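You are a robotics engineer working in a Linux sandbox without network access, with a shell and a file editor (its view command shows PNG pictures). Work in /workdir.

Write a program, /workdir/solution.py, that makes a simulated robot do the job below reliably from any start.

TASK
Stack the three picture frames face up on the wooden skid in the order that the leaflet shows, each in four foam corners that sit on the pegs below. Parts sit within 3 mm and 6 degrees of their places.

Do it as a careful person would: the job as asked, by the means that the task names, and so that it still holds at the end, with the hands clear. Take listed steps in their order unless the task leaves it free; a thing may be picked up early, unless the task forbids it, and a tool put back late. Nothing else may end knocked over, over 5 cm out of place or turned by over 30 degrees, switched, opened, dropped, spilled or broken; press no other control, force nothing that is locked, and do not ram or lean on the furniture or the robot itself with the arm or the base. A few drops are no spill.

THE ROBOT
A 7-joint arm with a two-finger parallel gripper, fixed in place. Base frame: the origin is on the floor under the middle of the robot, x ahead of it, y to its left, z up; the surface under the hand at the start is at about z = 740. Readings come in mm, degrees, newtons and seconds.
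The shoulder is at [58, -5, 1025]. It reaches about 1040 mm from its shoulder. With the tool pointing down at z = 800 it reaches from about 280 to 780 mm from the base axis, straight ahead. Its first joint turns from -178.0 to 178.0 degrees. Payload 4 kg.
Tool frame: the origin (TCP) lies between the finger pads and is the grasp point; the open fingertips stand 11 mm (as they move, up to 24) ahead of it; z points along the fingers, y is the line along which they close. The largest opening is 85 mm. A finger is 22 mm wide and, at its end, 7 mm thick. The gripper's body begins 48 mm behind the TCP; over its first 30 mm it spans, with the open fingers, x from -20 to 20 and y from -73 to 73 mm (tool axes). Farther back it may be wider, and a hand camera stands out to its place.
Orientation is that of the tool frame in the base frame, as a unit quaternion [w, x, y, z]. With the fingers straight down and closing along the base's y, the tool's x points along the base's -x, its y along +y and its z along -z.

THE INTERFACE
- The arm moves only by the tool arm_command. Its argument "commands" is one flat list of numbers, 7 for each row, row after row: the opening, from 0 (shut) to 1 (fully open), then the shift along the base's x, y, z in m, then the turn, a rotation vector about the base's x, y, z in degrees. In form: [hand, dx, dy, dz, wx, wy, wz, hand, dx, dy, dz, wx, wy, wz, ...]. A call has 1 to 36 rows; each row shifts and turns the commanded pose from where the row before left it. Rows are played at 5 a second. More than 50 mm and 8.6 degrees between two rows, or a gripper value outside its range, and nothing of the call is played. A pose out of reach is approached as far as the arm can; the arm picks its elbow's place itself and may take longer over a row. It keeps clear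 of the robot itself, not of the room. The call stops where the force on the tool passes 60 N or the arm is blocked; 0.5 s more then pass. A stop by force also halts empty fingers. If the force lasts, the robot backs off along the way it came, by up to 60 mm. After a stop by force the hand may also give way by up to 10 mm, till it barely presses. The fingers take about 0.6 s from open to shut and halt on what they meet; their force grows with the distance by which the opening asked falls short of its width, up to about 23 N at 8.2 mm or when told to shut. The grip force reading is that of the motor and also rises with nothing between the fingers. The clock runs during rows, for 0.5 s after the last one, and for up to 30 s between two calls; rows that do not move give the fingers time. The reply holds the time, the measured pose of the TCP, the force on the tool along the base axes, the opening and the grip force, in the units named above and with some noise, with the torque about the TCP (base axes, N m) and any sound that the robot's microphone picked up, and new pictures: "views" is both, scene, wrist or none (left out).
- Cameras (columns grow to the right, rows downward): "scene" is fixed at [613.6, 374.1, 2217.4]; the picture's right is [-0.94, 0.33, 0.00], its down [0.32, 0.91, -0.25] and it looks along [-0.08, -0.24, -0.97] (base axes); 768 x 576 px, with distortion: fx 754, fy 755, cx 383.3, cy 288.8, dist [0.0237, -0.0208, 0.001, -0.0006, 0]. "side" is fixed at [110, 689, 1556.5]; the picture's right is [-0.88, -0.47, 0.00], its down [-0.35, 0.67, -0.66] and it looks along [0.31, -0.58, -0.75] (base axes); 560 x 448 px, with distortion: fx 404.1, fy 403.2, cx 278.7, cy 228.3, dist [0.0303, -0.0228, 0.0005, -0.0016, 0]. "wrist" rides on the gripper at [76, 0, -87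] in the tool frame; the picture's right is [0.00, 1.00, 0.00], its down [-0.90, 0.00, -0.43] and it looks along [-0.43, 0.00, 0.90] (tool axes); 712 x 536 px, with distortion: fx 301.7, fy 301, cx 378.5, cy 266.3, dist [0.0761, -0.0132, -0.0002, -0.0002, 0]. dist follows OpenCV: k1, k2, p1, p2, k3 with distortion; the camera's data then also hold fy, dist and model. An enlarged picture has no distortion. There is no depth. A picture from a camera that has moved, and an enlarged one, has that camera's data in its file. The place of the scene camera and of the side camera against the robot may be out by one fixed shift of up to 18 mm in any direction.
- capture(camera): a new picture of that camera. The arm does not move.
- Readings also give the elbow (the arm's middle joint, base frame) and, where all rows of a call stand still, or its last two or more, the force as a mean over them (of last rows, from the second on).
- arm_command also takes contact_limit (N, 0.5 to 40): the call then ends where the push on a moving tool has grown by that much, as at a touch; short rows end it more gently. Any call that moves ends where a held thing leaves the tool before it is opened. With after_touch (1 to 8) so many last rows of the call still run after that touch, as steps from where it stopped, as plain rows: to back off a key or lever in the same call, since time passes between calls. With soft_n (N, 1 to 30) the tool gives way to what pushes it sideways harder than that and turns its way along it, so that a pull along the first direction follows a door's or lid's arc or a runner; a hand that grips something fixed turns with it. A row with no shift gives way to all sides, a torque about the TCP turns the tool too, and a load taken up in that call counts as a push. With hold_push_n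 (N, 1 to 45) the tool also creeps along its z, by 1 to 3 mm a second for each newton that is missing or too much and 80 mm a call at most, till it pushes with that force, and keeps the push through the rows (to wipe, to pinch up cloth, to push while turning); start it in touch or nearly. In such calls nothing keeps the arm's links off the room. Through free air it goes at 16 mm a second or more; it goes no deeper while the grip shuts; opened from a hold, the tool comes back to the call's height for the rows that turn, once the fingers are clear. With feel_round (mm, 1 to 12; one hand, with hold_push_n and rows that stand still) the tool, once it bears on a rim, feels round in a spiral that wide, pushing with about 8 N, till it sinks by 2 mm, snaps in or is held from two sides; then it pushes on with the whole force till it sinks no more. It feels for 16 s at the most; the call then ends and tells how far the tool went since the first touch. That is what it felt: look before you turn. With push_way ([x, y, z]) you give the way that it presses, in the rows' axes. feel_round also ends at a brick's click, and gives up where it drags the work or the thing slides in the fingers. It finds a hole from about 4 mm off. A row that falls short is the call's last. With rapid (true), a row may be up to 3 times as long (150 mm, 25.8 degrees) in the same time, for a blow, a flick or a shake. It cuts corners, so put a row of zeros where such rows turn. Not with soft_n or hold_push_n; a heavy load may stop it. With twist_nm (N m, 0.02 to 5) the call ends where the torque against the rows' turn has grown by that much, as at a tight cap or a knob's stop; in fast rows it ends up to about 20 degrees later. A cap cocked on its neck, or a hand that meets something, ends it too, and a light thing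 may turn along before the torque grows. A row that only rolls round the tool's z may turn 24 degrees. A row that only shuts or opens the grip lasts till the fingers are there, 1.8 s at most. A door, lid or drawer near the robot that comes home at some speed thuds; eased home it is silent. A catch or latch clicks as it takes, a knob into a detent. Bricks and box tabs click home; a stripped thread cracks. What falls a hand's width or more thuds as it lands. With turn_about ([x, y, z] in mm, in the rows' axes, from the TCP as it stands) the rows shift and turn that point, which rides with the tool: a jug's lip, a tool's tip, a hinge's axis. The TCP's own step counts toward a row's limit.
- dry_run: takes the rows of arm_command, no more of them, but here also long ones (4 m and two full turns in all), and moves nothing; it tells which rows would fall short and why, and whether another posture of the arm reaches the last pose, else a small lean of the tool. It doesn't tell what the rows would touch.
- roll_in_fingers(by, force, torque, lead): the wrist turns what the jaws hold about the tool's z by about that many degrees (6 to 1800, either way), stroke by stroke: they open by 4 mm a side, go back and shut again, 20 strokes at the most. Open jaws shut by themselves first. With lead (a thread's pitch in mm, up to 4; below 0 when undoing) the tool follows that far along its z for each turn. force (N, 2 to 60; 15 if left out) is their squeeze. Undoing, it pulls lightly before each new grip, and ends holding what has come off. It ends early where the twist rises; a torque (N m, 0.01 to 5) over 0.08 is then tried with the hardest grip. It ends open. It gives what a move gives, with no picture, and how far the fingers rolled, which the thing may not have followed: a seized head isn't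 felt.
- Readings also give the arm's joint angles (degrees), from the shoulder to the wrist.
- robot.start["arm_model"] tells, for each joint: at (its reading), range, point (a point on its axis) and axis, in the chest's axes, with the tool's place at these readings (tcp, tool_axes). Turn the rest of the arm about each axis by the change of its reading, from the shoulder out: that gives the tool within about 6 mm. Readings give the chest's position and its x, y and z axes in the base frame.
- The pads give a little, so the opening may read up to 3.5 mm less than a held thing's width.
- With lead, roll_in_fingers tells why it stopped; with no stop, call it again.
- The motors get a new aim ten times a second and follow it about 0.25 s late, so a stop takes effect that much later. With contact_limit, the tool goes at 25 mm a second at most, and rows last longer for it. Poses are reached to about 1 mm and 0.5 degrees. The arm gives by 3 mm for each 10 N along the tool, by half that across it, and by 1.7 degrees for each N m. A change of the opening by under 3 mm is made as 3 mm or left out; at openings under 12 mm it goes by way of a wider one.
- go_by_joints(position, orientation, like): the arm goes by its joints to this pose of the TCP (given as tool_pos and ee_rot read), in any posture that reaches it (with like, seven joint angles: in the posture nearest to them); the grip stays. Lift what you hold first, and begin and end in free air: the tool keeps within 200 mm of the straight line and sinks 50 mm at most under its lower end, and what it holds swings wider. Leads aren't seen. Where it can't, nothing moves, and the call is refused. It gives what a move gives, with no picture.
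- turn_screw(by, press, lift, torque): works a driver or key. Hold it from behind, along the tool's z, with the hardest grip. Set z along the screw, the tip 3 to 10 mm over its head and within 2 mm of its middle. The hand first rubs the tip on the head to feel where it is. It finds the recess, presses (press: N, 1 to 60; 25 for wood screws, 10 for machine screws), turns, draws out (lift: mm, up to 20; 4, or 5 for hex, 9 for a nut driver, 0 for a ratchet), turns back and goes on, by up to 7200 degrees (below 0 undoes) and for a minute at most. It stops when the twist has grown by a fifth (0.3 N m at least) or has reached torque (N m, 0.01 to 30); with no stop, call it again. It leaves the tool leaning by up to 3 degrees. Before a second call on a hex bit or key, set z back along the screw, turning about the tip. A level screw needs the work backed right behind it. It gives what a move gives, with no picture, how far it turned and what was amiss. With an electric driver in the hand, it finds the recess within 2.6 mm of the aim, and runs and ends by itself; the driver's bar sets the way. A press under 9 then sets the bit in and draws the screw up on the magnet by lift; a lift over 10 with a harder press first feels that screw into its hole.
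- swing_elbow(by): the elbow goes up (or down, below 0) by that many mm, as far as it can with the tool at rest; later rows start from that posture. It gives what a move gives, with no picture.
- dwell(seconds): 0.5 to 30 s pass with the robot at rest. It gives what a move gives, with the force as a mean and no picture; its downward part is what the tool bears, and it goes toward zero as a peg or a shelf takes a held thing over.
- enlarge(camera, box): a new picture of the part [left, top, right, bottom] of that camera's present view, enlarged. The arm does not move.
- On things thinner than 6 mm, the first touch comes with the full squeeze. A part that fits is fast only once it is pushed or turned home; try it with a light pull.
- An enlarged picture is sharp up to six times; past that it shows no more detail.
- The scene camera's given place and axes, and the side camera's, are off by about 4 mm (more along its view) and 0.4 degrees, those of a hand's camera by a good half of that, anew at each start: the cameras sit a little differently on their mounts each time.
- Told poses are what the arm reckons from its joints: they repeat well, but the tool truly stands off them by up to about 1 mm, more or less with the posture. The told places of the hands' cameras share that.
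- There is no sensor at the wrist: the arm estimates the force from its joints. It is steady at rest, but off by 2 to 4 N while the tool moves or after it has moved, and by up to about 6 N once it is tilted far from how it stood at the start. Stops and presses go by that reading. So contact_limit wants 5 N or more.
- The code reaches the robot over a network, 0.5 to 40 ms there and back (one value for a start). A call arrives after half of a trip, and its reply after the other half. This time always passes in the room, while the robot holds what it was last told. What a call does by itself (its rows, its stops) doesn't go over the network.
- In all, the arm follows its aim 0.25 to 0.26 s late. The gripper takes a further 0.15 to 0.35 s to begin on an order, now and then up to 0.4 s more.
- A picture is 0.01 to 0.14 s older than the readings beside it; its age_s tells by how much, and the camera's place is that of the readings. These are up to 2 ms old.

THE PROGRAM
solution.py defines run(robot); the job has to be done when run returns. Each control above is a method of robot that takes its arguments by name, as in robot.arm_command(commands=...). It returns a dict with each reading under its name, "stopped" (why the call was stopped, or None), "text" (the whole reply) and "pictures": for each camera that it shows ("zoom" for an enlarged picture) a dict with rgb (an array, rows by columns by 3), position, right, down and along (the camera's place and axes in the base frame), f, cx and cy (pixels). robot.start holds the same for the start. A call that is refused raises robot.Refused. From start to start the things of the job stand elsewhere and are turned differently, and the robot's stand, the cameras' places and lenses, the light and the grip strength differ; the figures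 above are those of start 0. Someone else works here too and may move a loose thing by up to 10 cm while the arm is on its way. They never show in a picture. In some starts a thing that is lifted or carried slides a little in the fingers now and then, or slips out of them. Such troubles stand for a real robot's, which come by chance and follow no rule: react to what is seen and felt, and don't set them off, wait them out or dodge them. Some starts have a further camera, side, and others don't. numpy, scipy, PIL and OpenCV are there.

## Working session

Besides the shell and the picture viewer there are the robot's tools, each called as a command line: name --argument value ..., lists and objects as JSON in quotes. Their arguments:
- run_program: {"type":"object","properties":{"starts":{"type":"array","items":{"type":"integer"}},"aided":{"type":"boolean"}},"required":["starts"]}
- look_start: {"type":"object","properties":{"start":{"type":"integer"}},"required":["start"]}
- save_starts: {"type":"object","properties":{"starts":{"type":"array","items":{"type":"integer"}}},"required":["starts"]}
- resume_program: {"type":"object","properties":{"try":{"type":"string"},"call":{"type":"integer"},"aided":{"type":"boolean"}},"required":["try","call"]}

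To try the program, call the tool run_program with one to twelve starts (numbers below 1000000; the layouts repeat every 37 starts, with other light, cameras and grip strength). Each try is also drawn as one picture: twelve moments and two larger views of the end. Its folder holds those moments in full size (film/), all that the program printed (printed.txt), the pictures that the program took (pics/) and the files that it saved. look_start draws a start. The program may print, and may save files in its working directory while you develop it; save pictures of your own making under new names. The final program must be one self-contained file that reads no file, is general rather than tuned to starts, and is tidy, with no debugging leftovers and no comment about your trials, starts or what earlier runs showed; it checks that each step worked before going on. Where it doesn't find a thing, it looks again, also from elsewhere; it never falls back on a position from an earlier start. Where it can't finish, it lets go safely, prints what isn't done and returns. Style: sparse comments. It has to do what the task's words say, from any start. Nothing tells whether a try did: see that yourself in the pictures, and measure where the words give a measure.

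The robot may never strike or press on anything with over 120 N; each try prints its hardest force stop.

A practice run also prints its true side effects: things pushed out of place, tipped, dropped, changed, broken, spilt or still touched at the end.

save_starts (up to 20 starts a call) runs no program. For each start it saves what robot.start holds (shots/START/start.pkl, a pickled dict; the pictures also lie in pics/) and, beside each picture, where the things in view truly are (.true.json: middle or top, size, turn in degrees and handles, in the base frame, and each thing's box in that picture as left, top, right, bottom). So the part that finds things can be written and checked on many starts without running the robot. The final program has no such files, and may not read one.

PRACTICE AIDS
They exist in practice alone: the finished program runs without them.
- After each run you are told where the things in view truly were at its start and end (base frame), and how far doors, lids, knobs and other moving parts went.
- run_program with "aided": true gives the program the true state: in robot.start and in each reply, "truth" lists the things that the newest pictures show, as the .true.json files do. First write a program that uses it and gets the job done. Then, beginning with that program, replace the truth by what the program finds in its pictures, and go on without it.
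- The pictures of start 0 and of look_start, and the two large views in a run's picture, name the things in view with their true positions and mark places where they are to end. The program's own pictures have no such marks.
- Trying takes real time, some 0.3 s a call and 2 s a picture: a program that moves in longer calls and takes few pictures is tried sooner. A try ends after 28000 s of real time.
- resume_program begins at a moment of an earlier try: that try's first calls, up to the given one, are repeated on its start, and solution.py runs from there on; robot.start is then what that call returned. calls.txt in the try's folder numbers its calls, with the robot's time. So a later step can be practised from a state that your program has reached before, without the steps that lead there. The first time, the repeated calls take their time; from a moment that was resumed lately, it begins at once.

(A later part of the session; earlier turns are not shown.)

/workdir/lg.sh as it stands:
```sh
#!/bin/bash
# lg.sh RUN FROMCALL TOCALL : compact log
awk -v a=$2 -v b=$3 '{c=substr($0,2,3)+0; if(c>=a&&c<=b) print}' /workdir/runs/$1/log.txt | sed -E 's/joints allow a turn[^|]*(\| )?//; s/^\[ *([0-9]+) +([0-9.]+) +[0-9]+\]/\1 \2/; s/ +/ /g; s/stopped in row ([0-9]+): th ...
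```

run_program --starts '[86,87,88,89,90,91,92,93,112,120]'

```text
start 86: the program ran to its end; ended at 634 s after 394 calls; force stops 0; side effects: none; picture: runs/020_start86/film.png
truly, at the start (base frame, mm): wooden skid middle [423.0, 303.0, 757.0], turned -45.0 degrees; foam stacking corner middle [378.0, 131.0, 759.0], turned -148.0 degrees; foam stacking corner middle [730.0, -40.0, 759.0], turned -120.0 degrees; foam stacking corner middle [878.0, 125.0, 759.0], turned 45.0 degrees; foam stacking corner middle [545.0, 155.0, 765.0], turned -57.0 degrees; black picture frame middle [205.0, 363.0, 754.0], turned -145.0 degrees; foam stacking corner middle [273.0, 237.0, 759.0], turned 93.0 degrees; foam stacking corner middle [578.0, 91.0, 765.0], turned -43.0 degrees; foam stacking corner middle [635.0, 147.0, 765.0], turned -46.0 degrees; foam stacking corner middle [554.0, 376.0, 759.0], turned 64.0 degrees; red picture frame middle [268.0, 666.0, 754.0], turned 41.0 degrees; foam stacking corner middle [632.0, -62.0, 762.0], turned -76.0 degrees; foam stacking corner middle [552.0, 17.0, 765.0], turned 17.0 degrees; foam stacking corner middle [863.0, 240.0, 759.0], turned -61.0 degrees; foam stacking corner middle [699.0, 209.0, 765.0], turned 180.0 degrees; gold picture frame middle [111.0, 537.0, 754.0], turned -74.0 degrees
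truly, at the end (base frame, mm): wooden skid middle [423.0, 303.0, 757.0], turned -45.0 degrees; foam stacking corner middle [334.0, 317.0, 786.0], turned -45.0 degrees; foam stacking corner middle [334.0, 317.0, 848.0], turned -46.0 degrees; foam stacking corner middle [435.0, 214.0, 848.0], turned 45.0 degrees; foam stacking corner middle [436.0, 215.0, 786.0], turned 45.0 degrees; black picture frame middle [424.0, 303.0, 789.0], turned -45.0 degrees; foam stacking corner middle [409.0, 391.0, 786.0], turned -135.0 degrees; foam stacking corner middle [409.0, 390.0, 817.0], turned -135.0 degrees; foam stacking corner middle [511.0, 288.0, 817.0], turned 135.0 degrees; foam stacking corner middle [511.0, 288.0, 786.0], turned 135.0 degrees; red picture frame middle [423.0, 302.0, 820.0], turned 134.0 degrees; foam stacking corner middle [512.0, 288.0, 848.0], turned 135.0 degrees; foam stacking corner middle [435.0, 215.0, 817.0], turned 45.0 degrees; foam stacking corner middle [409.0, 390.0, 848.0], turned -135.0 degrees; foam stacking corner middle [334.0, 317.0, 817.0], turned -46.0 degrees; gold picture frame middle [423.0, 302.0, 851.0], turned -45.0 degrees
Setback: the corner is not where it was.
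Done: the three frames are stacked.
calls 394 clock 631.3 cpu 108 real 1170

start 87: the program ran to its end; ended at 724 s after 417 calls; force stops 0; side effects: none; picture: runs/020_start87/film.png
truly, at the start (base frame, mm): wooden skid middle [384.0, 417.0, 757.0], turned -46.0 degrees; foam stacking corner middle [665.0, 47.0, 759.0], turned -30.0 degrees; foam stacking corner middle [226.0, 376.0, 759.0], turned -65.0 degrees; foam stacking corner middle [324.0, 225.0, 759.0], turned 78.0 degrees; foam stacking corner middle [571.0, 383.0, 765.0], turned 64.0 degrees; black picture frame middle [164.0, 490.0, 754.0], turned 44.0 degrees; foam stacking corner middle [506.0, 272.0, 765.0], turned -24.0 degrees; foam stacking corner middle [543.0, 197.0, 765.0], turned -43.0 degrees; foam stacking corner middle [622.0, 219.0, 765.0], turned -26.0 degrees; foam stacking corner middle [832.0, 394.0, 759.0], turned -34.0 degrees; red picture frame middle [230.0, 761.0, 754.0], turned -51.0 degrees; foam stacking corner middle [292.0, 300.0, 759.0], turned 140.0 degrees; foam stacking corner middle [600.0, 140.0, 765.0], turned 45.0 degrees; foam stacking corner middle [777.0, 108.0, 759.0], turned -164.0 degrees; foam stacking corner middle [541.0, 35.0, 765.0], turned -24.0 degrees; gold picture frame middle [58.0, 601.0, 754.0], turned 44.0 degrees
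truly, at the end (base frame, mm): wooden skid middle [384.0, 417.0, 757.0], turned -46.0 degrees; foam stacking corner middle [297.0, 433.0, 848.0], turned -46.0 degrees; foam stacking corner middle [372.0, 505.0, 786.0], turned -136.0 degrees; foam stacking corner middle [473.0, 401.0, 817.0], turned 134.0 degrees; foam stacking corner middle [397.0, 329.0, 786.0], turned 44.0 degrees; black picture frame middle [385.0, 418.0, 789.0], turned 134.0 degrees; foam stacking corner middle [297.0, 433.0, 786.0], turned -45.0 degrees; foam stacking corner middle [372.0, 506.0, 817.0], turned -136.0 degrees; foam stacking corner middle [297.0, 433.0, 817.0], turned -46.0 degrees; foam stacking corner middle [372.0, 506.0, 848.0], turned -136.0 degrees; red picture frame middle [385.0, 418.0, 820.0], turned -46.0 degrees; foam stacking corner middle [472.0, 401.0, 786.0], turned 134.0 degrees; foam stacking corner middle [398.0, 330.0, 817.0], turned 44.0 degrees; foam stacking corner middle [397.0, 329.0, 848.0], turned 44.0 degrees; foam stacking corner middle [473.0, 402.0, 848.0], turned 135.0 degrees; gold picture frame middle [384.0, 417.0, 851.0], turned 134.0 degrees
Setback: the grip on the corner failed.
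Done: the three frames are stacked.
calls 417 clock 720.4 cpu 155 real 1258

start 88: the program ran to its end; ended at 823 s after 449 calls; force stops 0; side effects: none; picture: runs/020_start88/film.png
truly, at the start (base frame, mm): wooden skid middle [463.0, -85.0, 757.0], turned -90.0 degrees; foam stacking corner middle [382.0, -587.0, 759.0], turned 27.0 degrees; foam stacking corner middle [299.0, -168.0, 759.0], turned -118.0 degrees; foam stacking corner middle [476.0, -241.0, 765.0], turned -80.0 degrees; foam stacking corner middle [598.0, -88.0, 759.0], turned -19.0 degrees; black picture frame middle [375.0, 136.0, 754.0], turned 3.0 degrees; foam stacking corner middle [312.0, -379.0, 765.0], turned 152.0 degrees; foam stacking corner middle [426.0, -340.0, 765.0], turned -89.0 degrees; foam stacking corner middle [506.0, -341.0, 765.0], turned -92.0 degrees; foam stacking corner middle [584.0, -305.0, 765.0], turned 160.0 degrees; red picture frame middle [605.0, 286.0, 754.0], turned 40.0 degrees; foam stacking corner middle [322.0, -2.0, 759.0], turned 84.0 degrees; foam stacking corner middle [594.0, -582.0, 759.0], turned 128.0 degrees; foam stacking corner middle [298.0, -499.0, 759.0], turned 71.0 degrees; foam stacking corner middle [620.0, -457.0, 765.0], turned -73.0 degrees; gold picture frame middle [408.0, 317.0, 754.0], turned -89.0 degrees
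truly, at the end (base frame, mm): wooden skid middle [463.0, -85.0, 757.0], turned -90.0 degrees; foam stacking corner middle [411.0, -13.0, 848.0], turned -90.0 degrees; foam stacking corner middle [411.0, -157.0, 786.0], turned 0.0 degrees; foam stacking corner middle [515.0, -157.0, 786.0], turned 90.0 degrees; foam stacking corner middle [514.0, -13.0, 786.0], turned -180.0 degrees; black picture frame middle [463.0, -85.0, 789.0], turned 90.0 degrees; foam stacking corner middle [411.0, -158.0, 817.0], turned 0.0 degrees; foam stacking corner middle [412.0, -13.0, 817.0], turned -90.0 degrees; foam stacking corner middle [514.0, -13.0, 817.0], turned -180.0 degrees; foam stacking corner middle [514.0, -157.0, 817.0], turned 90.0 degrees; red picture frame middle [463.0, -86.0, 820.0], turned 90.0 degrees; foam stacking corner middle [411.0, -13.0, 786.0], turned -90.0 degrees; foam stacking corner middle [410.0, -158.0, 848.0], turned 0.0 degrees; foam stacking corner middle [514.0, -14.0, 848.0], turned -180.0 degrees; foam stacking corner middle [514.0, -157.0, 848.0], turned 90.0 degrees; gold picture frame middle [462.0, -85.0, 851.0], turned -90.0 degrees
Setback: the corner is not where it was.
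Setback: the corner slipped out of the fingers.
Done: the three frames are stacked.
calls 449 clock 820.0 cpu 167 real 1392

start 89: the program ran to its end; ended at 635 s after 385 calls; force stops 0; side effects: none; picture: runs/020_start89/film.png
truly, at the start (base frame, mm): wooden skid middle [494.0, 303.0, 757.0], turned -45.0 degrees; foam stacking corner middle [389.0, 216.0, 759.0], turned 137.0 degrees; foam stacking corner middle [511.0, 34.0, 763.0], turned 102.0 degrees; foam stacking corner middle [576.0, 408.0, 759.0], turned -45.0 degrees; foam stacking corner middle [651.0, 342.0, 759.0], turned 30.0 degrees; black picture frame middle [282.0, 402.0, 754.0], turned 44.0 degrees; foam stacking corner middle [636.0, -9.0, 765.0], turned 59.0 degrees; foam stacking corner middle [649.0, 91.0, 765.0], turned -43.0 degrees; foam stacking corner middle [674.0, 173.0, 765.0], turned 47.0 degrees; foam stacking corner middle [709.0, 272.0, 765.0], turned 180.0 degrees; red picture frame middle [351.0, 577.0, 754.0], turned -46.0 degrees; foam stacking corner middle [961.0, 167.0, 759.0], turned 77.0 degrees; foam stacking corner middle [540.0, 120.0, 765.0], turned -56.0 degrees; foam stacking corner middle [760.0, 145.0, 765.0], turned -20.0 degrees; foam stacking corner middle [747.0, -93.0, 759.0], turned 40.0 degrees; gold picture frame middle [115.0, 531.0, 754.0], turned -171.0 degrees
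truly, at the end (base frame, mm): wooden skid middle [494.0, 303.0, 757.0], turned -45.0 degrees; foam stacking corner middle [480.0, 390.0, 786.0], turned -135.0 degrees; foam stacking corner middle [508.0, 216.0, 817.0], turned 45.0 degrees; foam stacking corner middle [582.0, 289.0, 786.0], turned 135.0 degrees; foam stacking corner middle [406.0, 317.0, 786.0], turned -45.0 degrees; black picture frame middle [495.0, 303.0, 789.0], turned 135.0 degrees; foam stacking corner middle [480.0, 392.0, 848.0], turned -135.0 degrees; foam stacking corner middle [406.0, 318.0, 817.0], turned -45.0 degrees; foam stacking corner middle [480.0, 391.0, 817.0], turned -135.0 degrees; foam stacking corner middle [582.0, 289.0, 817.0], turned 135.0 degrees; red picture frame middle [494.0, 303.0, 820.0], turned -45.0 degrees; foam stacking corner middle [508.0, 215.0, 848.0], turned 45.0 degrees; foam stacking corner middle [508.0, 216.0, 786.0], turned 45.0 degrees; foam stacking corner middle [582.0, 289.0, 848.0], turned 135.0 degrees; foam stacking corner middle [406.0, 318.0, 848.0], turned -45.0 degrees; gold picture frame middle [493.0, 304.0, 851.0], turned -45.0 degrees
Done: the three frames are stacked.
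calls 385 clock 634.7 cpu 96 real 1149

start 90: the program ran to its end; ended at 624 s after 378 calls; force stops 0; side effects: none; picture: runs/020_start90/film.png
truly, at the start (base frame, mm): wooden skid middle [463.0, -41.0, 757.0], turned -90.0 degrees; foam stacking corner middle [350.0, -194.0, 765.0], turned -81.0 degrees; foam stacking corner middle [318.0, 0.0, 759.0], turned -91.0 degrees; foam stacking corner middle [605.0, -19.0, 759.0], turned -53.0 degrees; foam stacking corner middle [509.0, -215.0, 765.0], turned -74.0 degrees; black picture frame middle [355.0, 180.0, 754.0], turned 169.0 degrees; foam stacking corner middle [343.0, -295.0, 765.0], turned -178.0 degrees; foam stacking corner middle [423.0, -295.0, 765.0], turned -88.0 degrees; foam stacking corner middle [503.0, -295.0, 765.0], turned -91.0 degrees; foam stacking corner middle [607.0, -287.0, 765.0], turned -18.0 degrees; red picture frame middle [554.0, 255.0, 754.0], turned -92.0 degrees; foam stacking corner middle [561.0, -478.0, 759.0], turned -45.0 degrees; foam stacking corner middle [479.0, -380.0, 765.0], turned -94.0 degrees; foam stacking corner middle [353.0, -391.0, 765.0], turned 149.0 degrees; foam stacking corner middle [590.0, -205.0, 765.0], turned 19.0 degrees; gold picture frame middle [387.0, 370.0, 754.0], turned -7.0 degrees
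truly, at the end (base frame, mm): wooden skid middle [463.0, -41.0, 757.0], turned -90.0 degrees; foam stacking corner middle [412.0, -113.0, 786.0], turned 1.0 degrees; foam stacking corner middle [514.0, 31.0, 786.0], turned -180.0 degrees; foam stacking corner middle [515.0, -113.0, 786.0], turned 91.0 degrees; foam stacking corner middle [411.0, 30.0, 786.0], turned -89.0 degrees; black picture frame middle [463.0, -41.0, 789.0], turned 90.0 degrees; foam stacking corner middle [412.0, -113.0, 817.0], turned 0.0 degrees; foam stacking corner middle [411.0, 30.0, 817.0], turned -89.0 degrees; foam stacking corner middle [515.0, 30.0, 817.0], turned -180.0 degrees; foam stacking corner middle [516.0, -113.0, 848.0], turned 91.0 degrees; red picture frame middle [463.0, -41.0, 820.0], turned -90.0 degrees; foam stacking corner middle [412.0, -113.0, 848.0], turned 0.0 degrees; foam stacking corner middle [515.0, 30.0, 848.0], turned -179.0 degrees; foam stacking corner middle [411.0, 31.0, 848.0], turned -89.0 degrees; foam stacking corner middle [516.0, -113.0, 817.0], turned 91.0 degrees; gold picture frame middle [463.0, -42.0, 851.0], turned -90.0 degrees
Done: the three frames are stacked.
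calls 378 clock 621.2 cpu 112 real 1138

start 91: the program ran to its end; ended at 626 s after 368 calls; force stops 0; side effects: none; picture: runs/020_start91/film.png
truly, at the start (base frame, mm): wooden skid middle [518.0, 6.0, 757.0], turned -91.0 degrees; foam stacking corner middle [380.0, 26.0, 759.0], turned 121.0 degrees; foam stacking corner middle [594.0, -356.0, 765.0], turned 161.0 degrees; foam stacking corner middle [552.0, -469.0, 759.0], turned -79.0 degrees; foam stacking corner middle [661.0, -60.0, 759.0], turned -101.0 degrees; black picture frame middle [426.0, 227.0, 754.0], turned -2.0 degrees; foam stacking corner middle [399.0, -408.0, 759.0], turned 22.0 degrees; foam stacking corner middle [473.0, -245.0, 765.0], turned -88.0 degrees; foam stacking corner middle [553.0, -245.0, 765.0], turned -91.0 degrees; foam stacking corner middle [669.0, -245.0, 765.0], turned -92.0 degrees; red picture frame middle [600.0, 299.0, 754.0], turned -92.0 degrees; foam stacking corner middle [507.0, -177.0, 765.0], turned -156.0 degrees; foam stacking corner middle [691.0, -329.0, 763.0], turned 14.0 degrees; foam stacking corner middle [357.0, -136.0, 765.0], turned 145.0 degrees; foam stacking corner middle [749.0, -421.0, 759.0], turned -23.0 degrees; gold picture frame middle [434.0, 439.0, 754.0], turned 120.0 degrees
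truly, at the end (base frame, mm): wooden skid middle [518.0, 6.0, 757.0], turned -91.0 degrees; foam stacking corner middle [569.0, -68.0, 786.0], turned 89.0 degrees; foam stacking corner middle [465.0, -65.0, 817.0], turned -1.0 degrees; foam stacking corner middle [466.0, 78.0, 848.0], turned -90.0 degrees; foam stacking corner middle [572.0, 77.0, 786.0], turned 179.0 degrees; black picture frame middle [519.0, 5.0, 789.0], turned 89.0 degrees; foam stacking corner middle [573.0, 78.0, 848.0], turned 178.0 degrees; foam stacking corner middle [572.0, 78.0, 817.0], turned 179.0 degrees; foam stacking corner middle [570.0, -68.0, 817.0], turned 89.0 degrees; foam stacking corner middle [467.0, 78.0, 817.0], turned -91.0 degrees; red picture frame middle [519.0, 5.0, 820.0], turned -91.0 degrees; foam stacking corner middle [467.0, 78.0, 786.0], turned -91.0 degrees; foam stacking corner middle [570.0, -68.0, 848.0], turned 89.0 degrees; foam stacking corner middle [465.0, -65.0, 786.0], turned -1.0 degrees; foam stacking corner middle [466.0, -65.0, 848.0], turned -1.0 degrees; gold picture frame middle [519.0, 6.0, 851.0], turned 89.0 degrees
Done: the three frames are stacked.
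calls 368 clock 623.0 cpu 109 real 1193

start 92: the program ran to its end; ended at 610 s after 382 calls; force stops 0; side effects: none; picture: runs/020_start92/film.png
truly, at the start (base frame, mm): wooden skid middle [427.0, 428.0, 757.0], turned -43.0 degrees; foam stacking corner middle [544.0, 502.0, 759.0], turned -46.0 degrees; foam stacking corner middle [582.0, 80.0, 765.0], turned -3.0 degrees; foam stacking corner middle [256.0, 385.0, 759.0], turned 16.0 degrees; foam stacking corner middle [662.0, 392.0, 765.0], turned 151.0 degrees; black picture frame middle [221.0, 540.0, 754.0], turned 45.0 degrees; foam stacking corner middle [433.0, 224.0, 765.0], turned 14.0 degrees; foam stacking corner middle [578.0, 232.0, 765.0], turned -43.0 degrees; foam stacking corner middle [635.0, 288.0, 765.0], turned -46.0 degrees; foam stacking corner middle [734.0, 163.0, 759.0], turned -37.0 degrees; red picture frame middle [289.0, 716.0, 754.0], turned -45.0 degrees; foam stacking corner middle [374.0, 292.0, 759.0], turned 129.0 degrees; foam stacking corner middle [668.0, 128.0, 763.0], turned -143.0 degrees; foam stacking corner middle [816.0, 361.0, 759.0], turned 123.0 degrees; foam stacking corner middle [859.0, 255.0, 759.0], turned 43.0 degrees; gold picture frame middle [78.0, 655.0, 754.0], turned -136.0 degrees
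truly, at the end (base frame, mm): wooden skid middle [427.0, 428.0, 757.0], turned -43.0 degrees; foam stacking corner middle [516.0, 417.0, 786.0], turned 138.0 degrees; foam stacking corner middle [446.0, 341.0, 817.0], turned 47.0 degrees; foam stacking corner middle [340.0, 438.0, 786.0], turned -42.0 degrees; foam stacking corner middle [516.0, 417.0, 817.0], turned 137.0 degrees; black picture frame middle [428.0, 428.0, 789.0], turned 137.0 degrees; foam stacking corner middle [445.0, 341.0, 786.0], turned 47.0 degrees; foam stacking corner middle [410.0, 515.0, 817.0], turned -132.0 degrees; foam stacking corner middle [339.0, 438.0, 817.0], turned -42.0 degrees; foam stacking corner middle [339.0, 438.0, 848.0], turned -42.0 degrees; red picture frame middle [427.0, 427.0, 820.0], turned -43.0 degrees; foam stacking corner middle [410.0, 515.0, 786.0], turned -132.0 degrees; foam stacking corner middle [516.0, 418.0, 848.0], turned 138.0 degrees; foam stacking corner middle [410.0, 515.0, 848.0], turned -132.0 degrees; foam stacking corner middle [446.0, 341.0, 848.0], turned 48.0 degrees; gold picture frame middle [427.0, 428.0, 851.0], turned -42.0 degrees
Done: the three frames are stacked.
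calls 382 clock 609.5 cpu 101 real 1125

start 93: the program ran to its end; ended at 611 s after 367 calls; force stops 0; side effects: none; picture: runs/020_start93/film.png
truly, at the start (base frame, mm): wooden skid middle [460.0, 82.0, 757.0], turned -94.0 degrees; foam stacking corner middle [320.0, -79.0, 765.0], turned 137.0 degrees; foam stacking corner middle [695.0, -372.0, 759.0], turned -138.0 degrees; foam stacking corner middle [298.0, 113.0, 759.0], turned -46.0 degrees; foam stacking corner middle [609.0, 74.0, 759.0], turned -101.0 degrees; black picture frame middle [379.0, 298.0, 754.0], turned -4.0 degrees; foam stacking corner middle [405.0, -388.0, 759.0], turned -12.0 degrees; foam stacking corner middle [423.0, -195.0, 765.0], turned -88.0 degrees; foam stacking corner middle [503.0, -195.0, 765.0], turned -91.0 degrees; foam stacking corner middle [562.0, -83.0, 765.0], turned -13.0 degrees; red picture frame middle [591.0, 438.0, 754.0], turned 2.0 degrees; foam stacking corner middle [320.0, -163.0, 765.0], turned 104.0 degrees; foam stacking corner middle [469.0, -97.0, 765.0], turned -159.0 degrees; foam stacking corner middle [588.0, -172.0, 765.0], turned 60.0 degrees; foam stacking corner middle [543.0, -371.0, 759.0], turned 113.0 degrees; gold picture frame middle [398.0, 511.0, 754.0], turned -20.0 degrees
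truly, at the end (base frame, mm): wooden skid middle [460.0, 82.0, 757.0], turned -94.0 degrees; foam stacking corner middle [507.0, 6.0, 817.0], turned 87.0 degrees; foam stacking corner middle [403.0, 13.0, 848.0], turned -3.0 degrees; foam stacking corner middle [516.0, 149.0, 786.0], turned 176.0 degrees; foam stacking corner middle [507.0, 6.0, 786.0], turned 87.0 degrees; black picture frame middle [460.0, 81.0, 789.0], turned 86.0 degrees; foam stacking corner middle [413.0, 158.0, 848.0], turned -94.0 degrees; foam stacking corner middle [412.0, 158.0, 817.0], turned -94.0 degrees; foam stacking corner middle [517.0, 149.0, 817.0], turned 176.0 degrees; foam stacking corner middle [403.0, 13.0, 786.0], turned -4.0 degrees; red picture frame middle [460.0, 82.0, 820.0], turned 86.0 degrees; foam stacking corner middle [403.0, 13.0, 817.0], turned -4.0 degrees; foam stacking corner middle [412.0, 157.0, 786.0], turned -94.0 degrees; foam stacking corner middle [507.0, 6.0, 848.0], turned 86.0 degrees; foam stacking corner middle [517.0, 149.0, 848.0], turned 176.0 degrees; gold picture frame middle [459.0, 82.0, 851.0], turned -94.0 degrees
Done: the three frames are stacked.
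calls 367 clock 609.2 cpu 117 real 1176

start 112: the program ran to its end; ended at 741 s after 421 calls; force stops 0; side effects: none; picture: runs/020_start112/film.png
truly, at the start (base frame, mm): wooden skid middle [421.0, 366.0, 757.0], turned -47.0 degrees; foam stacking corner middle [740.0, 98.0, 759.0], turned -141.0 degrees; foam stacking corner middle [569.0, 76.0, 765.0], turned 60.0 degrees; foam stacking corner middle [650.0, 26.0, 762.0], turned -57.0 degrees; foam stacking corner middle [680.0, 153.0, 765.0], turned 139.0 degrees; black picture frame middle [198.0, 457.0, 754.0], turned 42.0 degrees; foam stacking corner middle [268.0, 306.0, 759.0], turned 119.0 degrees; foam stacking corner middle [578.0, 161.0, 765.0], turned -43.0 degrees; foam stacking corner middle [635.0, 218.0, 765.0], turned -46.0 degrees; foam stacking corner middle [647.0, 334.0, 765.0], turned 26.0 degrees; red picture frame middle [275.0, 630.0, 754.0], turned -48.0 degrees; foam stacking corner middle [459.0, 84.0, 763.0], turned 109.0 degrees; foam stacking corner middle [342.0, 240.0, 759.0], turned -78.0 degrees; foam stacking corner middle [507.0, 515.0, 759.0], turned -142.0 degrees; foam stacking corner middle [799.0, 184.0, 763.0], turned -95.0 degrees; gold picture frame middle [78.0, 579.0, 754.0], turned 32.0 degrees
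truly, at the end (base frame, mm): wooden skid middle [421.0, 366.0, 757.0], turned -47.0 degrees; foam stacking corner middle [333.0, 384.0, 848.0], turned -47.0 degrees; foam stacking corner middle [433.0, 278.0, 817.0], turned 43.0 degrees; foam stacking corner middle [411.0, 455.0, 848.0], turned -137.0 degrees; foam stacking corner middle [509.0, 349.0, 848.0], turned 133.0 degrees; black picture frame middle [422.0, 366.0, 789.0], turned 133.0 degrees; foam stacking corner middle [410.0, 454.0, 786.0], turned -137.0 degrees; foam stacking corner middle [509.0, 349.0, 817.0], turned 133.0 degrees; foam stacking corner middle [410.0, 454.0, 817.0], turned -137.0 degrees; foam stacking corner middle [433.0, 278.0, 786.0], turned 43.0 degrees; red picture frame middle [422.0, 366.0, 820.0], turned -47.0 degrees; foam stacking corner middle [334.0, 384.0, 817.0], turned -47.0 degrees; foam stacking corner middle [509.0, 349.0, 786.0], turned 133.0 degrees; foam stacking corner middle [334.0, 383.0, 786.0], turned -47.0 degrees; foam stacking corner middle [433.0, 278.0, 848.0], turned 43.0 degrees; gold picture frame middle [421.0, 367.0, 851.0], turned 133.0 degrees
Setback: the grip on the corner failed.
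Done: the three frames are stacked.
calls 421 clock 738.2 cpu 154 real 1328

start 120: the program ran to its end; ended at 634 s after 377 calls; force stops 0; side effects: none; picture: runs/020_start120/film.png
truly, at the start (base frame, mm): wooden skid middle [373.0, 338.0, 757.0], turned -40.0 degrees; foam stacking corner middle [316.0, 160.0, 759.0], turned 94.0 degrees; foam stacking corner middle [655.0, 255.0, 765.0], turned 69.0 degrees; foam stacking corner middle [236.0, 258.0, 759.0], turned 116.0 degrees; foam stacking corner middle [570.0, 345.0, 763.0], turned -107.0 degrees; black picture frame middle [162.0, 433.0, 754.0], turned 131.0 degrees; foam stacking corner middle [488.0, 44.0, 765.0], turned -42.0 degrees; foam stacking corner middle [543.0, 126.0, 765.0], turned -43.0 degrees; foam stacking corner middle [600.0, 182.0, 765.0], turned -46.0 degrees; foam stacking corner middle [666.0, 106.0, 765.0], turned 9.0 degrees; red picture frame middle [235.0, 599.0, 754.0], turned -49.0 degrees; foam stacking corner middle [557.0, -23.0, 765.0], turned -93.0 degrees; foam stacking corner middle [528.0, 234.0, 765.0], turned -168.0 degrees; foam stacking corner middle [818.0, 255.0, 759.0], turned -115.0 degrees; foam stacking corner middle [463.0, 170.0, 765.0], turned -114.0 degrees; gold picture frame middle [54.0, 545.0, 754.0], turned 41.0 degrees
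truly, at the end (base frame, mm): wooden skid middle [373.0, 338.0, 757.0], turned -40.0 degrees; foam stacking corner middle [284.0, 344.0, 786.0], turned -40.0 degrees; foam stacking corner middle [396.0, 251.0, 817.0], turned 50.0 degrees; foam stacking corner middle [462.0, 331.0, 786.0], turned 140.0 degrees; foam stacking corner middle [462.0, 331.0, 817.0], turned 141.0 degrees; black picture frame middle [374.0, 339.0, 789.0], turned 140.0 degrees; foam stacking corner middle [463.0, 331.0, 848.0], turned 141.0 degrees; foam stacking corner middle [352.0, 425.0, 817.0], turned -130.0 degrees; foam stacking corner middle [284.0, 345.0, 817.0], turned -40.0 degrees; foam stacking corner middle [352.0, 425.0, 848.0], turned -130.0 degrees; red picture frame middle [373.0, 338.0, 820.0], turned -40.0 degrees; foam stacking corner middle [284.0, 345.0, 848.0], turned -40.0 degrees; foam stacking corner middle [352.0, 424.0, 786.0], turned -130.0 degrees; foam stacking corner middle [396.0, 251.0, 848.0], turned 50.0 degrees; foam stacking corner middle [396.0, 252.0, 786.0], turned 50.0 degrees; gold picture frame middle [373.0, 337.0, 851.0], turned 139.0 degrees
Done: the three frames are stacked.
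calls 377 clock 631.4 cpu 110 real 1171
```

```bash
cd /workdir && ls runs/020_start86 | grep -v '^v[0-9]' ; for s in 86 87 88 89 90 91 92 93 112 120; do echo "== $s"; grep -E "TROUBLE|PRINT|loosen|REFUSED" runs/020_start$s/log.txt | cut -c1-160; echo "presses $(grep -c '> press_home' runs/020_start$s/log.txt) lineups $(grep -c '> line_up' runs/020_start$s/log.txt) fails $(grep -c '< press_home False' runs/020_start$s/log.txt) survey-end $(grep -m1 '> read_leaflet' runs/020_start$s/log.txt | cut -c1-14)"; done
```

```text
calls.txt
film
film.png
log.txt
pics
printed.txt
solution.py
== 86
[ 82  116.2    35] PRINT Setback: the corner is not where it was.
[394  631.3   108] PRINT Done: the three frames are stacked.
[394  631.3   108] PRINT calls 394 clock 631.3 cpu 108 real 1170
presses 15 lineups 15 fails 0 survey-end [ 24   25.2   
== 87
[306  541.2   134] ! TROUBLE in take the grip on the corner failed
[306  541.2   134] PRINT Setback: the grip on the corner failed.
[417  720.4   155] PRINT Done: the three frames are stacked.
[417  720.4   155] PRINT calls 417 clock 720.4 cpu 155 real 1258
presses 15 lineups 16 fails 0 survey-end [ 46  118.2   
== 88
[ 47   87.3    41] PRINT Setback: the corner is not where it was.
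[351  609.6   107] ! TROUBLE in set_down the corner slipped out of the fingers
[351  609.6   107] PRINT Setback: the corner slipped out of the fingers.
[449  820.0   167] PRINT Done: the three frames are stacked.
[449  820.0   167] PRINT calls 449 clock 820.0 cpu 167 real 1392
presses 15 lineups 15 fails 0 survey-end [ 30   59.3   
== 89
[385  634.7    96] PRINT Done: the three frames are stacked.
[385  634.7    96] PRINT calls 385 clock 634.7 cpu 96 real 1149
presses 15 lineups 15 fails 0 survey-end [ 27   41.4   
== 90
[378  621.2   112] PRINT Done: the three frames are stacked.
[378  621.2   112] PRINT calls 378 clock 621.2 cpu 112 real 1138
presses 15 lineups 15 fails 0 survey-end [ 30   57.6   
== 91
[368  623.0   109] PRINT Done: the three frames are stacked.
[368  623.0   109] PRINT calls 368 clock 623.0 cpu 109 real 1193
presses 15 lineups 15 fails 0 survey-end [ 30   58.7   
== 92
[382  609.5   101] PRINT Done: the three frames are stacked.
[382  609.5   101] PRINT calls 382 clock 609.5 cpu 101 real 1125
presses 15 lineups 15 fails 0 survey-end [ 27   41.3   
== 93
[367  609.2   117] PRINT Done: the three frames are stacked.
[367  609.2   117] PRINT calls 367 clock 609.2 cpu 117 real 1176
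presses 15 lineups 15 fails 0 survey-end [ 26   43.4   
== 112
[191  321.9    79] ! TROUBLE in take the grip on the corner failed
[191  321.9    79] PRINT Setback: the grip on the corner failed.
[421  738.2   154] PRINT Done: the three frames are stacked.
[421  738.2   154] PRINT calls 421 clock 738.2 cpu 154 real 1328
presses 15 lineups 15 fails 0 survey-end [ 35   61.4   
== 120
[377  631.4   110] PRINT Done: the three frames are stacked.
[377  631.4   110] PRINT calls 377 clock 631.4 cpu 110 real 1171
presses 15 lineups 15 fails 0 survey-end [ 31   54.2   
```

View /workdir/runs/020_start88/film.png

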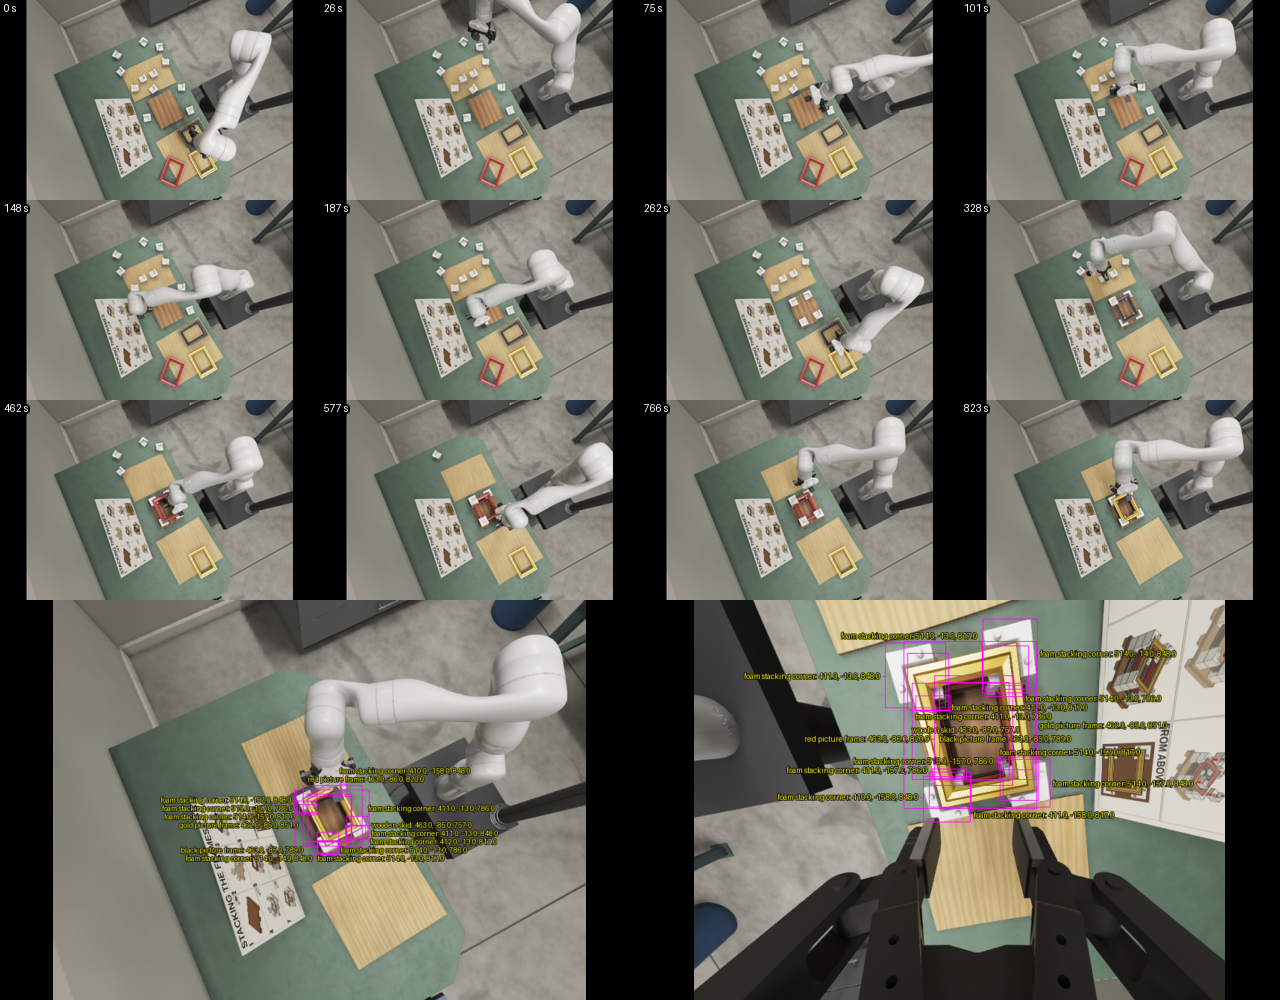

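```bash
cd /workdir && ./lg.sh 020_start87 294 325 | cut -c1-170; echo; echo =======; ./lg.sh 020_start112 180 206 | cut -c1-170
```

```text
294 516.0 > add_to_stack <corner [471.7 402.5 828.7] yaw 134.8 tilt 0.6> [-71.8 -51.8 62. ] yaw 0.0 tilt 0.0
294 516.0 > choose corner [[ 71.8 -51.8 62. ] yaw 90.0 tilt 0.0]
294 516.0 < choose [<corner [829.4 395.6 740. ] yaw -34.6 tilt 0.3>, <plan w48.0 o64.0 c0.0 lean 30 roll 29 slot None>, [[ 71.8 -51.8 62. ] yaw 90.0 tilt 0.0]]
295 522.5 . a 27 [810.1 367. 832.4] F [-0.4, -2.2, 0.3] op 64.0 0.0 [ 10 76 -49 30 34 56 27] 
296 523.9 . a 3 [810.1 367. 869.7] F [0.7, -0.7, -0.8] op 64.0 0.0 [ 11 74 -49 27 33 60 28] 
297 527.3 . go_by 0 [809.9 366.5 869.8] F [-0.2, -2.2, -0.4] op 64.0 0.1 [ 19 69 -1 28 -20 59 42] 
298 528.4 . a 3 [810.1 367.3 832.9] F [-2.5, -0.4, 1.6] op 64.0 0.1 [ 19 70 -2 32 -20 54 44] 
298 528.4 > scan
299 528.4 > locate <corner [829.4 395.6 740. ] yaw -34.6 tilt 0.3>
300 528.4 best locate v 113 C sup 0.85 share 0.44 [829.6 395.7 742. ] yaw -34.5 tilt 0.3
300 528.4 > take <corner [829.6 395.7 742. ] yaw -34.5 tilt 0.3> [[ 0. -19.1 26.9] yaw 90.0 tilt 150.0, 48.0, 64.0] [818.7 380. 768.9] yaw 55.7 tilt 150.1
301 530.4 . a 2 [810.4 368.6 834.8] F [-1.0, -2.2, -0.5] op 64.0 0.1 [ 20 70 -1 31 -19 55 43] 
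302 534.1 . a 16 [818.5 379.2 769.3] F [-1.8, -0.7, -0.3] op 64.0 0.0 [ 20 78 -1 25 -19 53 44] 
303 535.9 . a 4 [818.4 379.2 769.3] F [-1.8, -0.6, -0.2] op 51.8 0.0 [ 20 78 -1 25 -19 53 44] 
304 537.6 . a 4 [818.4 379.3 769.3] F [-1.7, -0.6, -0.4] op 44.8 0.1 [ 20 78 -1 25 -19 53 44] 
305 539.3 . a 4 [818.4 379.2 769.3] F [-1.7, -0.7, -0.3] op 64.0 0.1 [ 20 78 -1 25 -19 53 44] 
306 541.2 . a 7 [810.3 367. 835.1] F [-0.7, -1.2, -0.3] op 64.0 0.1 [ 19 71 -2 30 -19 56 44] 
306 541.2 ! TROUBLE in take the grip on the corner failed
306 541.2 PRINT Setback: the grip on the corner failed.
306 541.2 > take_stock
307 542.3 . a 3 [809.7 367.4 894.9] F [-0.3, -1.4, 0.3] op 64.0 0.1 [ 20 68 -1 24 -18 64 41] 
308 544.0 . a 4 [809.8 367.3 895.1] F [0.0, -1.2, 0.7] op 84.8 0.0 [ 20 68 -1 24 -18 64 41] 
308 544.0 > look_around [810.3 367. 835.1]
309 547.0 . a 11 [ 752. 287.2 1018.4] F [0.0, -1.5, -0.4] op 84.8 0.0 [ 14 49 -9 43 -7 66 102] 
309 547.0 > scan
311 547.0 best find_corner v 115 C sup 0.84 share 0.65 [809.9 332.4 741.6] yaw -33.1 tilt 0.4
311 547.0 missing {} GONE <corner? [829.6 395.7 742. ] yaw -34.5 tilt 0.3> NEW <corner [809.9 332.4 741.6] yaw -33.1 tilt 0.4>
311 547.0 > check_stack
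312 552.6 . a 14 [ 431. 383. 1036.1] F [-0.2, -1.3, -0.7] op 84.8 0.0 [ 33 34 -14 63 -2 85 98] 
313 552.6 fit measure_stack v 116 sup 0.56 share 0.49 [382.8 418.1 768.4] yaw 134.0 tilt 0.3 d [-1. -1.2 1.4 -0.2 0.2 0.1]
314 552.6 fit fit_placed v 117 sup 0.62 share 0.08 [470.3 401.9 768.2] yaw 133.8 tilt 0.1 d [ 0.4 -0.5 0. 0.3 -0.2 -0.2]
314 552.6 fit fit_placed v 117 sup 0.43 share 0.09 [370.5 505.4 768.2] yaw -135.9 tilt 0.5 d [ 0.3 -0.3 -0. 0.6 -0.5 0.1]
314 552.6 fit fit_placed v 117 sup 0.49 share 0.09 [296.2 433.9 768.6] yaw -44.6 tilt 1.5 d [ 0.5 0.1 -0. -0.9 0.9 1.4]
314 552.6 fit fit_placed v 117 sup 0.50 share 0.09 [394.9 329.7 768.6] yaw 43.7 tilt 0.6 d [-0.5 -0.8 0. -0.2 -0.6 -0.3]
314 552.6 fit fit_placed v 117 sup 0.61 share 0.17 [383.1 418.3 782.2] yaw 133.7 tilt 0.2 d [ 0.2 0.2 -0.2 0.1 -0.1 -0.3]
314 552.6 fit fit_placed v 117 sup 0.46 share 0.16 [469.4 403.1 799. ] yaw 133.0 tilt 0.7 d [-0.7 0.6 -0.1 -0.3 0.3 -1. ]
314 552.6 fit fit_placed v 117 sup 0.76 share 0.42 [370.9 505.8 800.2] yaw -135.9 tilt 0.5 d [ 0.5 0. 1. 0.5 -0.4 0.1]
314 552.6 fit fit_placed v 117 sup 0.77 share 0.45 [296.3 433.7 800.2] yaw -45.6 tilt 0.4 d [ 0.5 -0.2 0.6 -0.1 -0.5 0.5]
314 552.6 fit fit_placed v 117 sup 0.73 share 0.44 [395.6 330.6 800.5] yaw 43.6 tilt 0.4 d [ 0.1 0.1 1. 0.1 0.2 -0.3]
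314 552.6 fit fit_placed v 117 sup 0.70 share 0.78 [383.1 418.5 812.7] yaw 133.9 tilt 1.0 d [ 0.1 0.2 -0.7 -0.5 -1. -0.1]
314 552.6 fit fit_placed v 117 sup 0.72 share 0.64 [470.8 402.5 831.7] yaw 135.2 tilt 0.3 d [ 0.6 -0.1 1.6 0.4 -0.4 1.2]
314 552.6 < check_stack True
314 552.6 > choose corner [[ 71.8 -51.8 62. ] yaw 90.0 tilt 0.0]
314 552.6 < choose [<corner [809.9 332.4 741.6] yaw -33.1 tilt 0.4>, <plan w48.0 o64.0 c0.0 lean 20 roll 34 slot [ 71.8 -51.8 62. ]>, [[ 71.8 -51.8 62. ] yaw 90.0 tilt 0.
315 555.1 . a 4 [ 431.2 382.9 1035.8] F [-0.1, -1.4, -0.8] op 64.0 0.0 [ 33 34 -14 63 -2 85 98] 
316 559.0 . a 17 [794.4 309.1 836.7] F [-0.7, -0.9, -1.4] op 64.0 0.0 [ 19 71 3 26 -16 68 43] 
316 559.0 > scan
317 559.0 > locate <corner [809.9 332.4 741.6] yaw -33.1 tilt 0.4>
318 559.0 best locate v 119 C sup 0.84 share 0.45 [810.5 333.1 741.9] yaw -33.1 tilt 0.2
318 559.0 > take <corner [810.5 333.1 741.9] yaw -33.1 tilt 0.2> [[ 0. -17.5 27.7] yaw 90.0 tilt 160.0, 48.0, 64.0] [800.8 318.4 769.6] yaw 56.9 tilt 159.9
319 561.7 . a 2 [794.9 310.4 838.5] F [-0.1, 0.7, -0.1] op 64.0 0.1 [ 19 71 3 25 -17 69 43] 
320 565.9 . a 17 [801.1 317.8 769.9] F [-0.6, -1.4, -1.2] op 64.0 0.1 [ 19 77 3 24 -17 64 43] 
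321 567.8 . a 4 [801.1 317.7 769.9] F [-0.5, -1.3, -1.1] op 51.8 0.1 [ 19 77 3 24 -17 64 43] 
322 569.5 . a 4 [801.1 317.7 770. ] F [-0.6, -1.4, -1.0] op 47.7 11.5 [ 19 77 3 24 -17 64 43] 
323 571.0 . a 5 [801.2 317.7 830. ] F [-0.3, -0.9, -1.9] op 47.7 11.9 [ 19 74 3 19 -16 71 41] 
323 571.0 > put [ 71.8 -51.8 62. ] yaw 90.0 tilt 0.0
324 576.0 . a 22 [325.8 550.8 912.6] F [0.0, -0.7, -1.8] op 47.7 12.2 [ 85 58 36 46 -11 89 -107] 

=======
180 301.2 . a 5 [519.4 338.4 880.3] F [-1.3, -1.1, 0.7] op 63.9 0.1 [ 56 47 40 74 -30 69 -62] 
180 301.2 < let_go <corner [509.9 348.4 798.1] yaw 133.6 tilt 0.3>
181 302.4 . a 3 [486.8 372. 881.1] F [-0.5, -2.1, 0.5] op 63.9 0.2 [ 61 47 40 75 -30 68 -67] 
182 302.4 > add_to_stack <corner [509.9 348.4 798.1] yaw 133.6 tilt 0.3> [-71.8 -51.8 31. ] yaw 0.0 tilt 0.0
182 302.4 > choose corner [[ 71.8 -51.8 31. ] yaw 90.0 tilt 0.0]
182 302.4 < choose [<corner [636.3 217.5 747.5] yaw -46.1 tilt 0.4>, <plan w48.0 o64.0 c0.0 lean 0 roll 24 slot [ 71.8 -51.8 31. ]>, [[ 71.8 -51.8 31. ] yaw 90.0 tilt 0.0
183 307.6 . a 15 [626.2 207.3 846.1] F [-0.5, -0.9, -0.7] op 63.9 0.1 [ 28 50 17 67 -14 65 33] 
183 307.6 > scan
184 307.6 > locate <corner [636.3 217.5 747.5] yaw -46.1 tilt 0.4>
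185 307.6 best locate v 77 C sup 0.76 share 0.53 [636.4 217.5 747.4] yaw -46.1 tilt 0.2
185 307.6 > take <corner [636.4 217.5 747.4] yaw -46.1 tilt 0.2> [[ 0. -14. 28.3] yaw 90.0 tilt 180.0, 48.0, 64.0] [626.4 207.9 775.7] yaw 43.9 tilt 179.8
186 311.5 . a 2 [625.9 208.8 846.1] F [-2.0, -2.7, -0.4] op 63.9 0.0 [ 28 50 17 67 -14 64 33] 
187 315.4 . a 17 [626.6 207.5 775.2] F [-0.7, -2.4, 0.9] op 63.9 0.1 [ 28 56 15 70 -15 57 34] 
188 317.1 . a 4 [626.6 207.5 775.2] F [-0.7, -2.3, 0.9] op 51.9 0.1 [ 28 56 15 70 -15 57 34] 
189 318.7 . a 4 [626.6 207.5 775.2] F [-0.7, -2.4, 0.9] op 45.3 0.1 [ 28 56 15 70 -15 57 34] 
190 320.2 . a 4 [626.6 207.5 775.2] F [-0.7, -2.3, 0.9] op 63.9 0.1 [ 28 56 15 70 -15 57 34] 
191 321.9 . a 6 [627.3 207.7 845.5] F [-0.3, -0.8, -1.7] op 63.9 0.0 [ 28 51 16 66 -13 65 32] 
191 321.9 ! TROUBLE in take the grip on the corner failed
191 321.9 PRINT Setback: the grip on the corner failed.
191 321.9 > take_stock
192 323.1 . a 3 [626.9 207.2 905.9] F [-1.2, 0.1, -0.2] op 63.9 0.0 [ 28 47 18 62 -13 73 32] 
193 324.8 . a 4 [626.9 207.2 905.9] F [-1.2, 0.2, -0.3] op 85.2 0.0 [ 28 47 18 62 -13 73 32] 
193 324.8 > look_around [627.3 207.7 845.5]
194 328.5 . a 15 [ 407.4 513.9 1012.2] F [-1.8, -2.1, 0.6] op 85.2 0.0 [52 40 0 54 -8 79 54] 
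194 328.5 > scan
195 328.5 fit wide_search v 78 sup 0.71 share 0.77 [275. 629. 745.4] yaw 131.9 tilt 0.4 d [ 0.1 -0.7 -0.6 -0.3 0.2 -0.1]
195 328.5 fit wide_search v 78 sup 0.52 share 0.90 [422.1 352.3 745.3] yaw 132.2 tilt 3.4 d [-2.9 1.6 -0.7 0. 3.4 0.2]
195 328.5 fit wide_search v 78 sup 0.72 share 0.68 [ 78.5 578.4 745.9] yaw 31.8 tilt 0.2 d [-1.5 2.6 -0.1 -0.2 -0.1 -1.2]
196 328.5 best find_corner v 79 C sup 0.36 share 0.53 [269.3 657.4 761.9] yaw 132.0 tilt 11.5
197 328.5 best tumbled_fits v 80 C sup 0.32 share 0.60 [124.9 593. 785.2] yaw 133.7 tilt 148.0
197 328.5 best tumbled_fits v 80 C sup 0.46 share 0.55 [130. 588. 797.4] yaw -80.1 tilt 115.4
198 328.5 best tumbled_fits v 81 C sup 0.42 share 0.64 [ 88.7 552.3 795.3] yaw -58.2 tilt 148.3
198 328.5 best tumbled_fits v 81 C sup 0.47 share 0.48 [ 84.2 548.6 799.5] yaw 111.6 tilt 131.4
199 328.5 best tumbled_fits v 82 C sup 0.56 share 0.09 [195.6 691.2 770.9] yaw 129.2 tilt 169.1
199 328.5 best tumbled_fits v 82 C sup 0.45 share 0.46 [160.5 629.9 778.5] yaw -81.3 tilt 117.3
199 328.5 missing {'corner': 1} GONE <corner? [388.3 568.1 745.1] yaw 131.5 tilt 8.6> 
200 361.6 . a 30 [ 529.4 233.2 1015.1] F [-0.5, -0.3, 0.5] op 85.2 0.1 [ 70 27 54 90 -14 56 -88] 
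201 362.8 . a 3 [ 528.8 232.7 1058.2] F [-1.2, 0.1, -0.2] op 85.2 0.0 [ 70 25 55 85 -12 64 -89] 
202 365.9 . go_by 0 [ 528.7 232.7 1058.4] F [-0.1, -0.2, -0.3] op 85.2 0.0 [ 35 20 1 83 14 64 -110] 
203 367.1 . a 3 [ 528.5 232.9 1016.7] F [-0.2, -1.6, 0.1] op 85.2 0.0 [ 36 21 2 89 16 57 -112] 
203 367.1 > scan
205 367.1 best find_corner v 84 C sup 0.74 share 0.59 [573.2 244. 748.2] yaw -47.3 tilt 0.3
205 367.1 missing {} GONE <corner? [636.4 217.5 747.4] yaw -46.1 tilt 0.2> NEW <corner [573.2 244. 748.2] yaw -47.3 tilt 0.3>
205 367.1 > check_stack
206 376.8 . a 35 [ 465.6 325. 1019.4] F [-0.5, -3.3, 0.8] op 85.2 0.0 [ 7 41 -53 68 22 84 81] 
```

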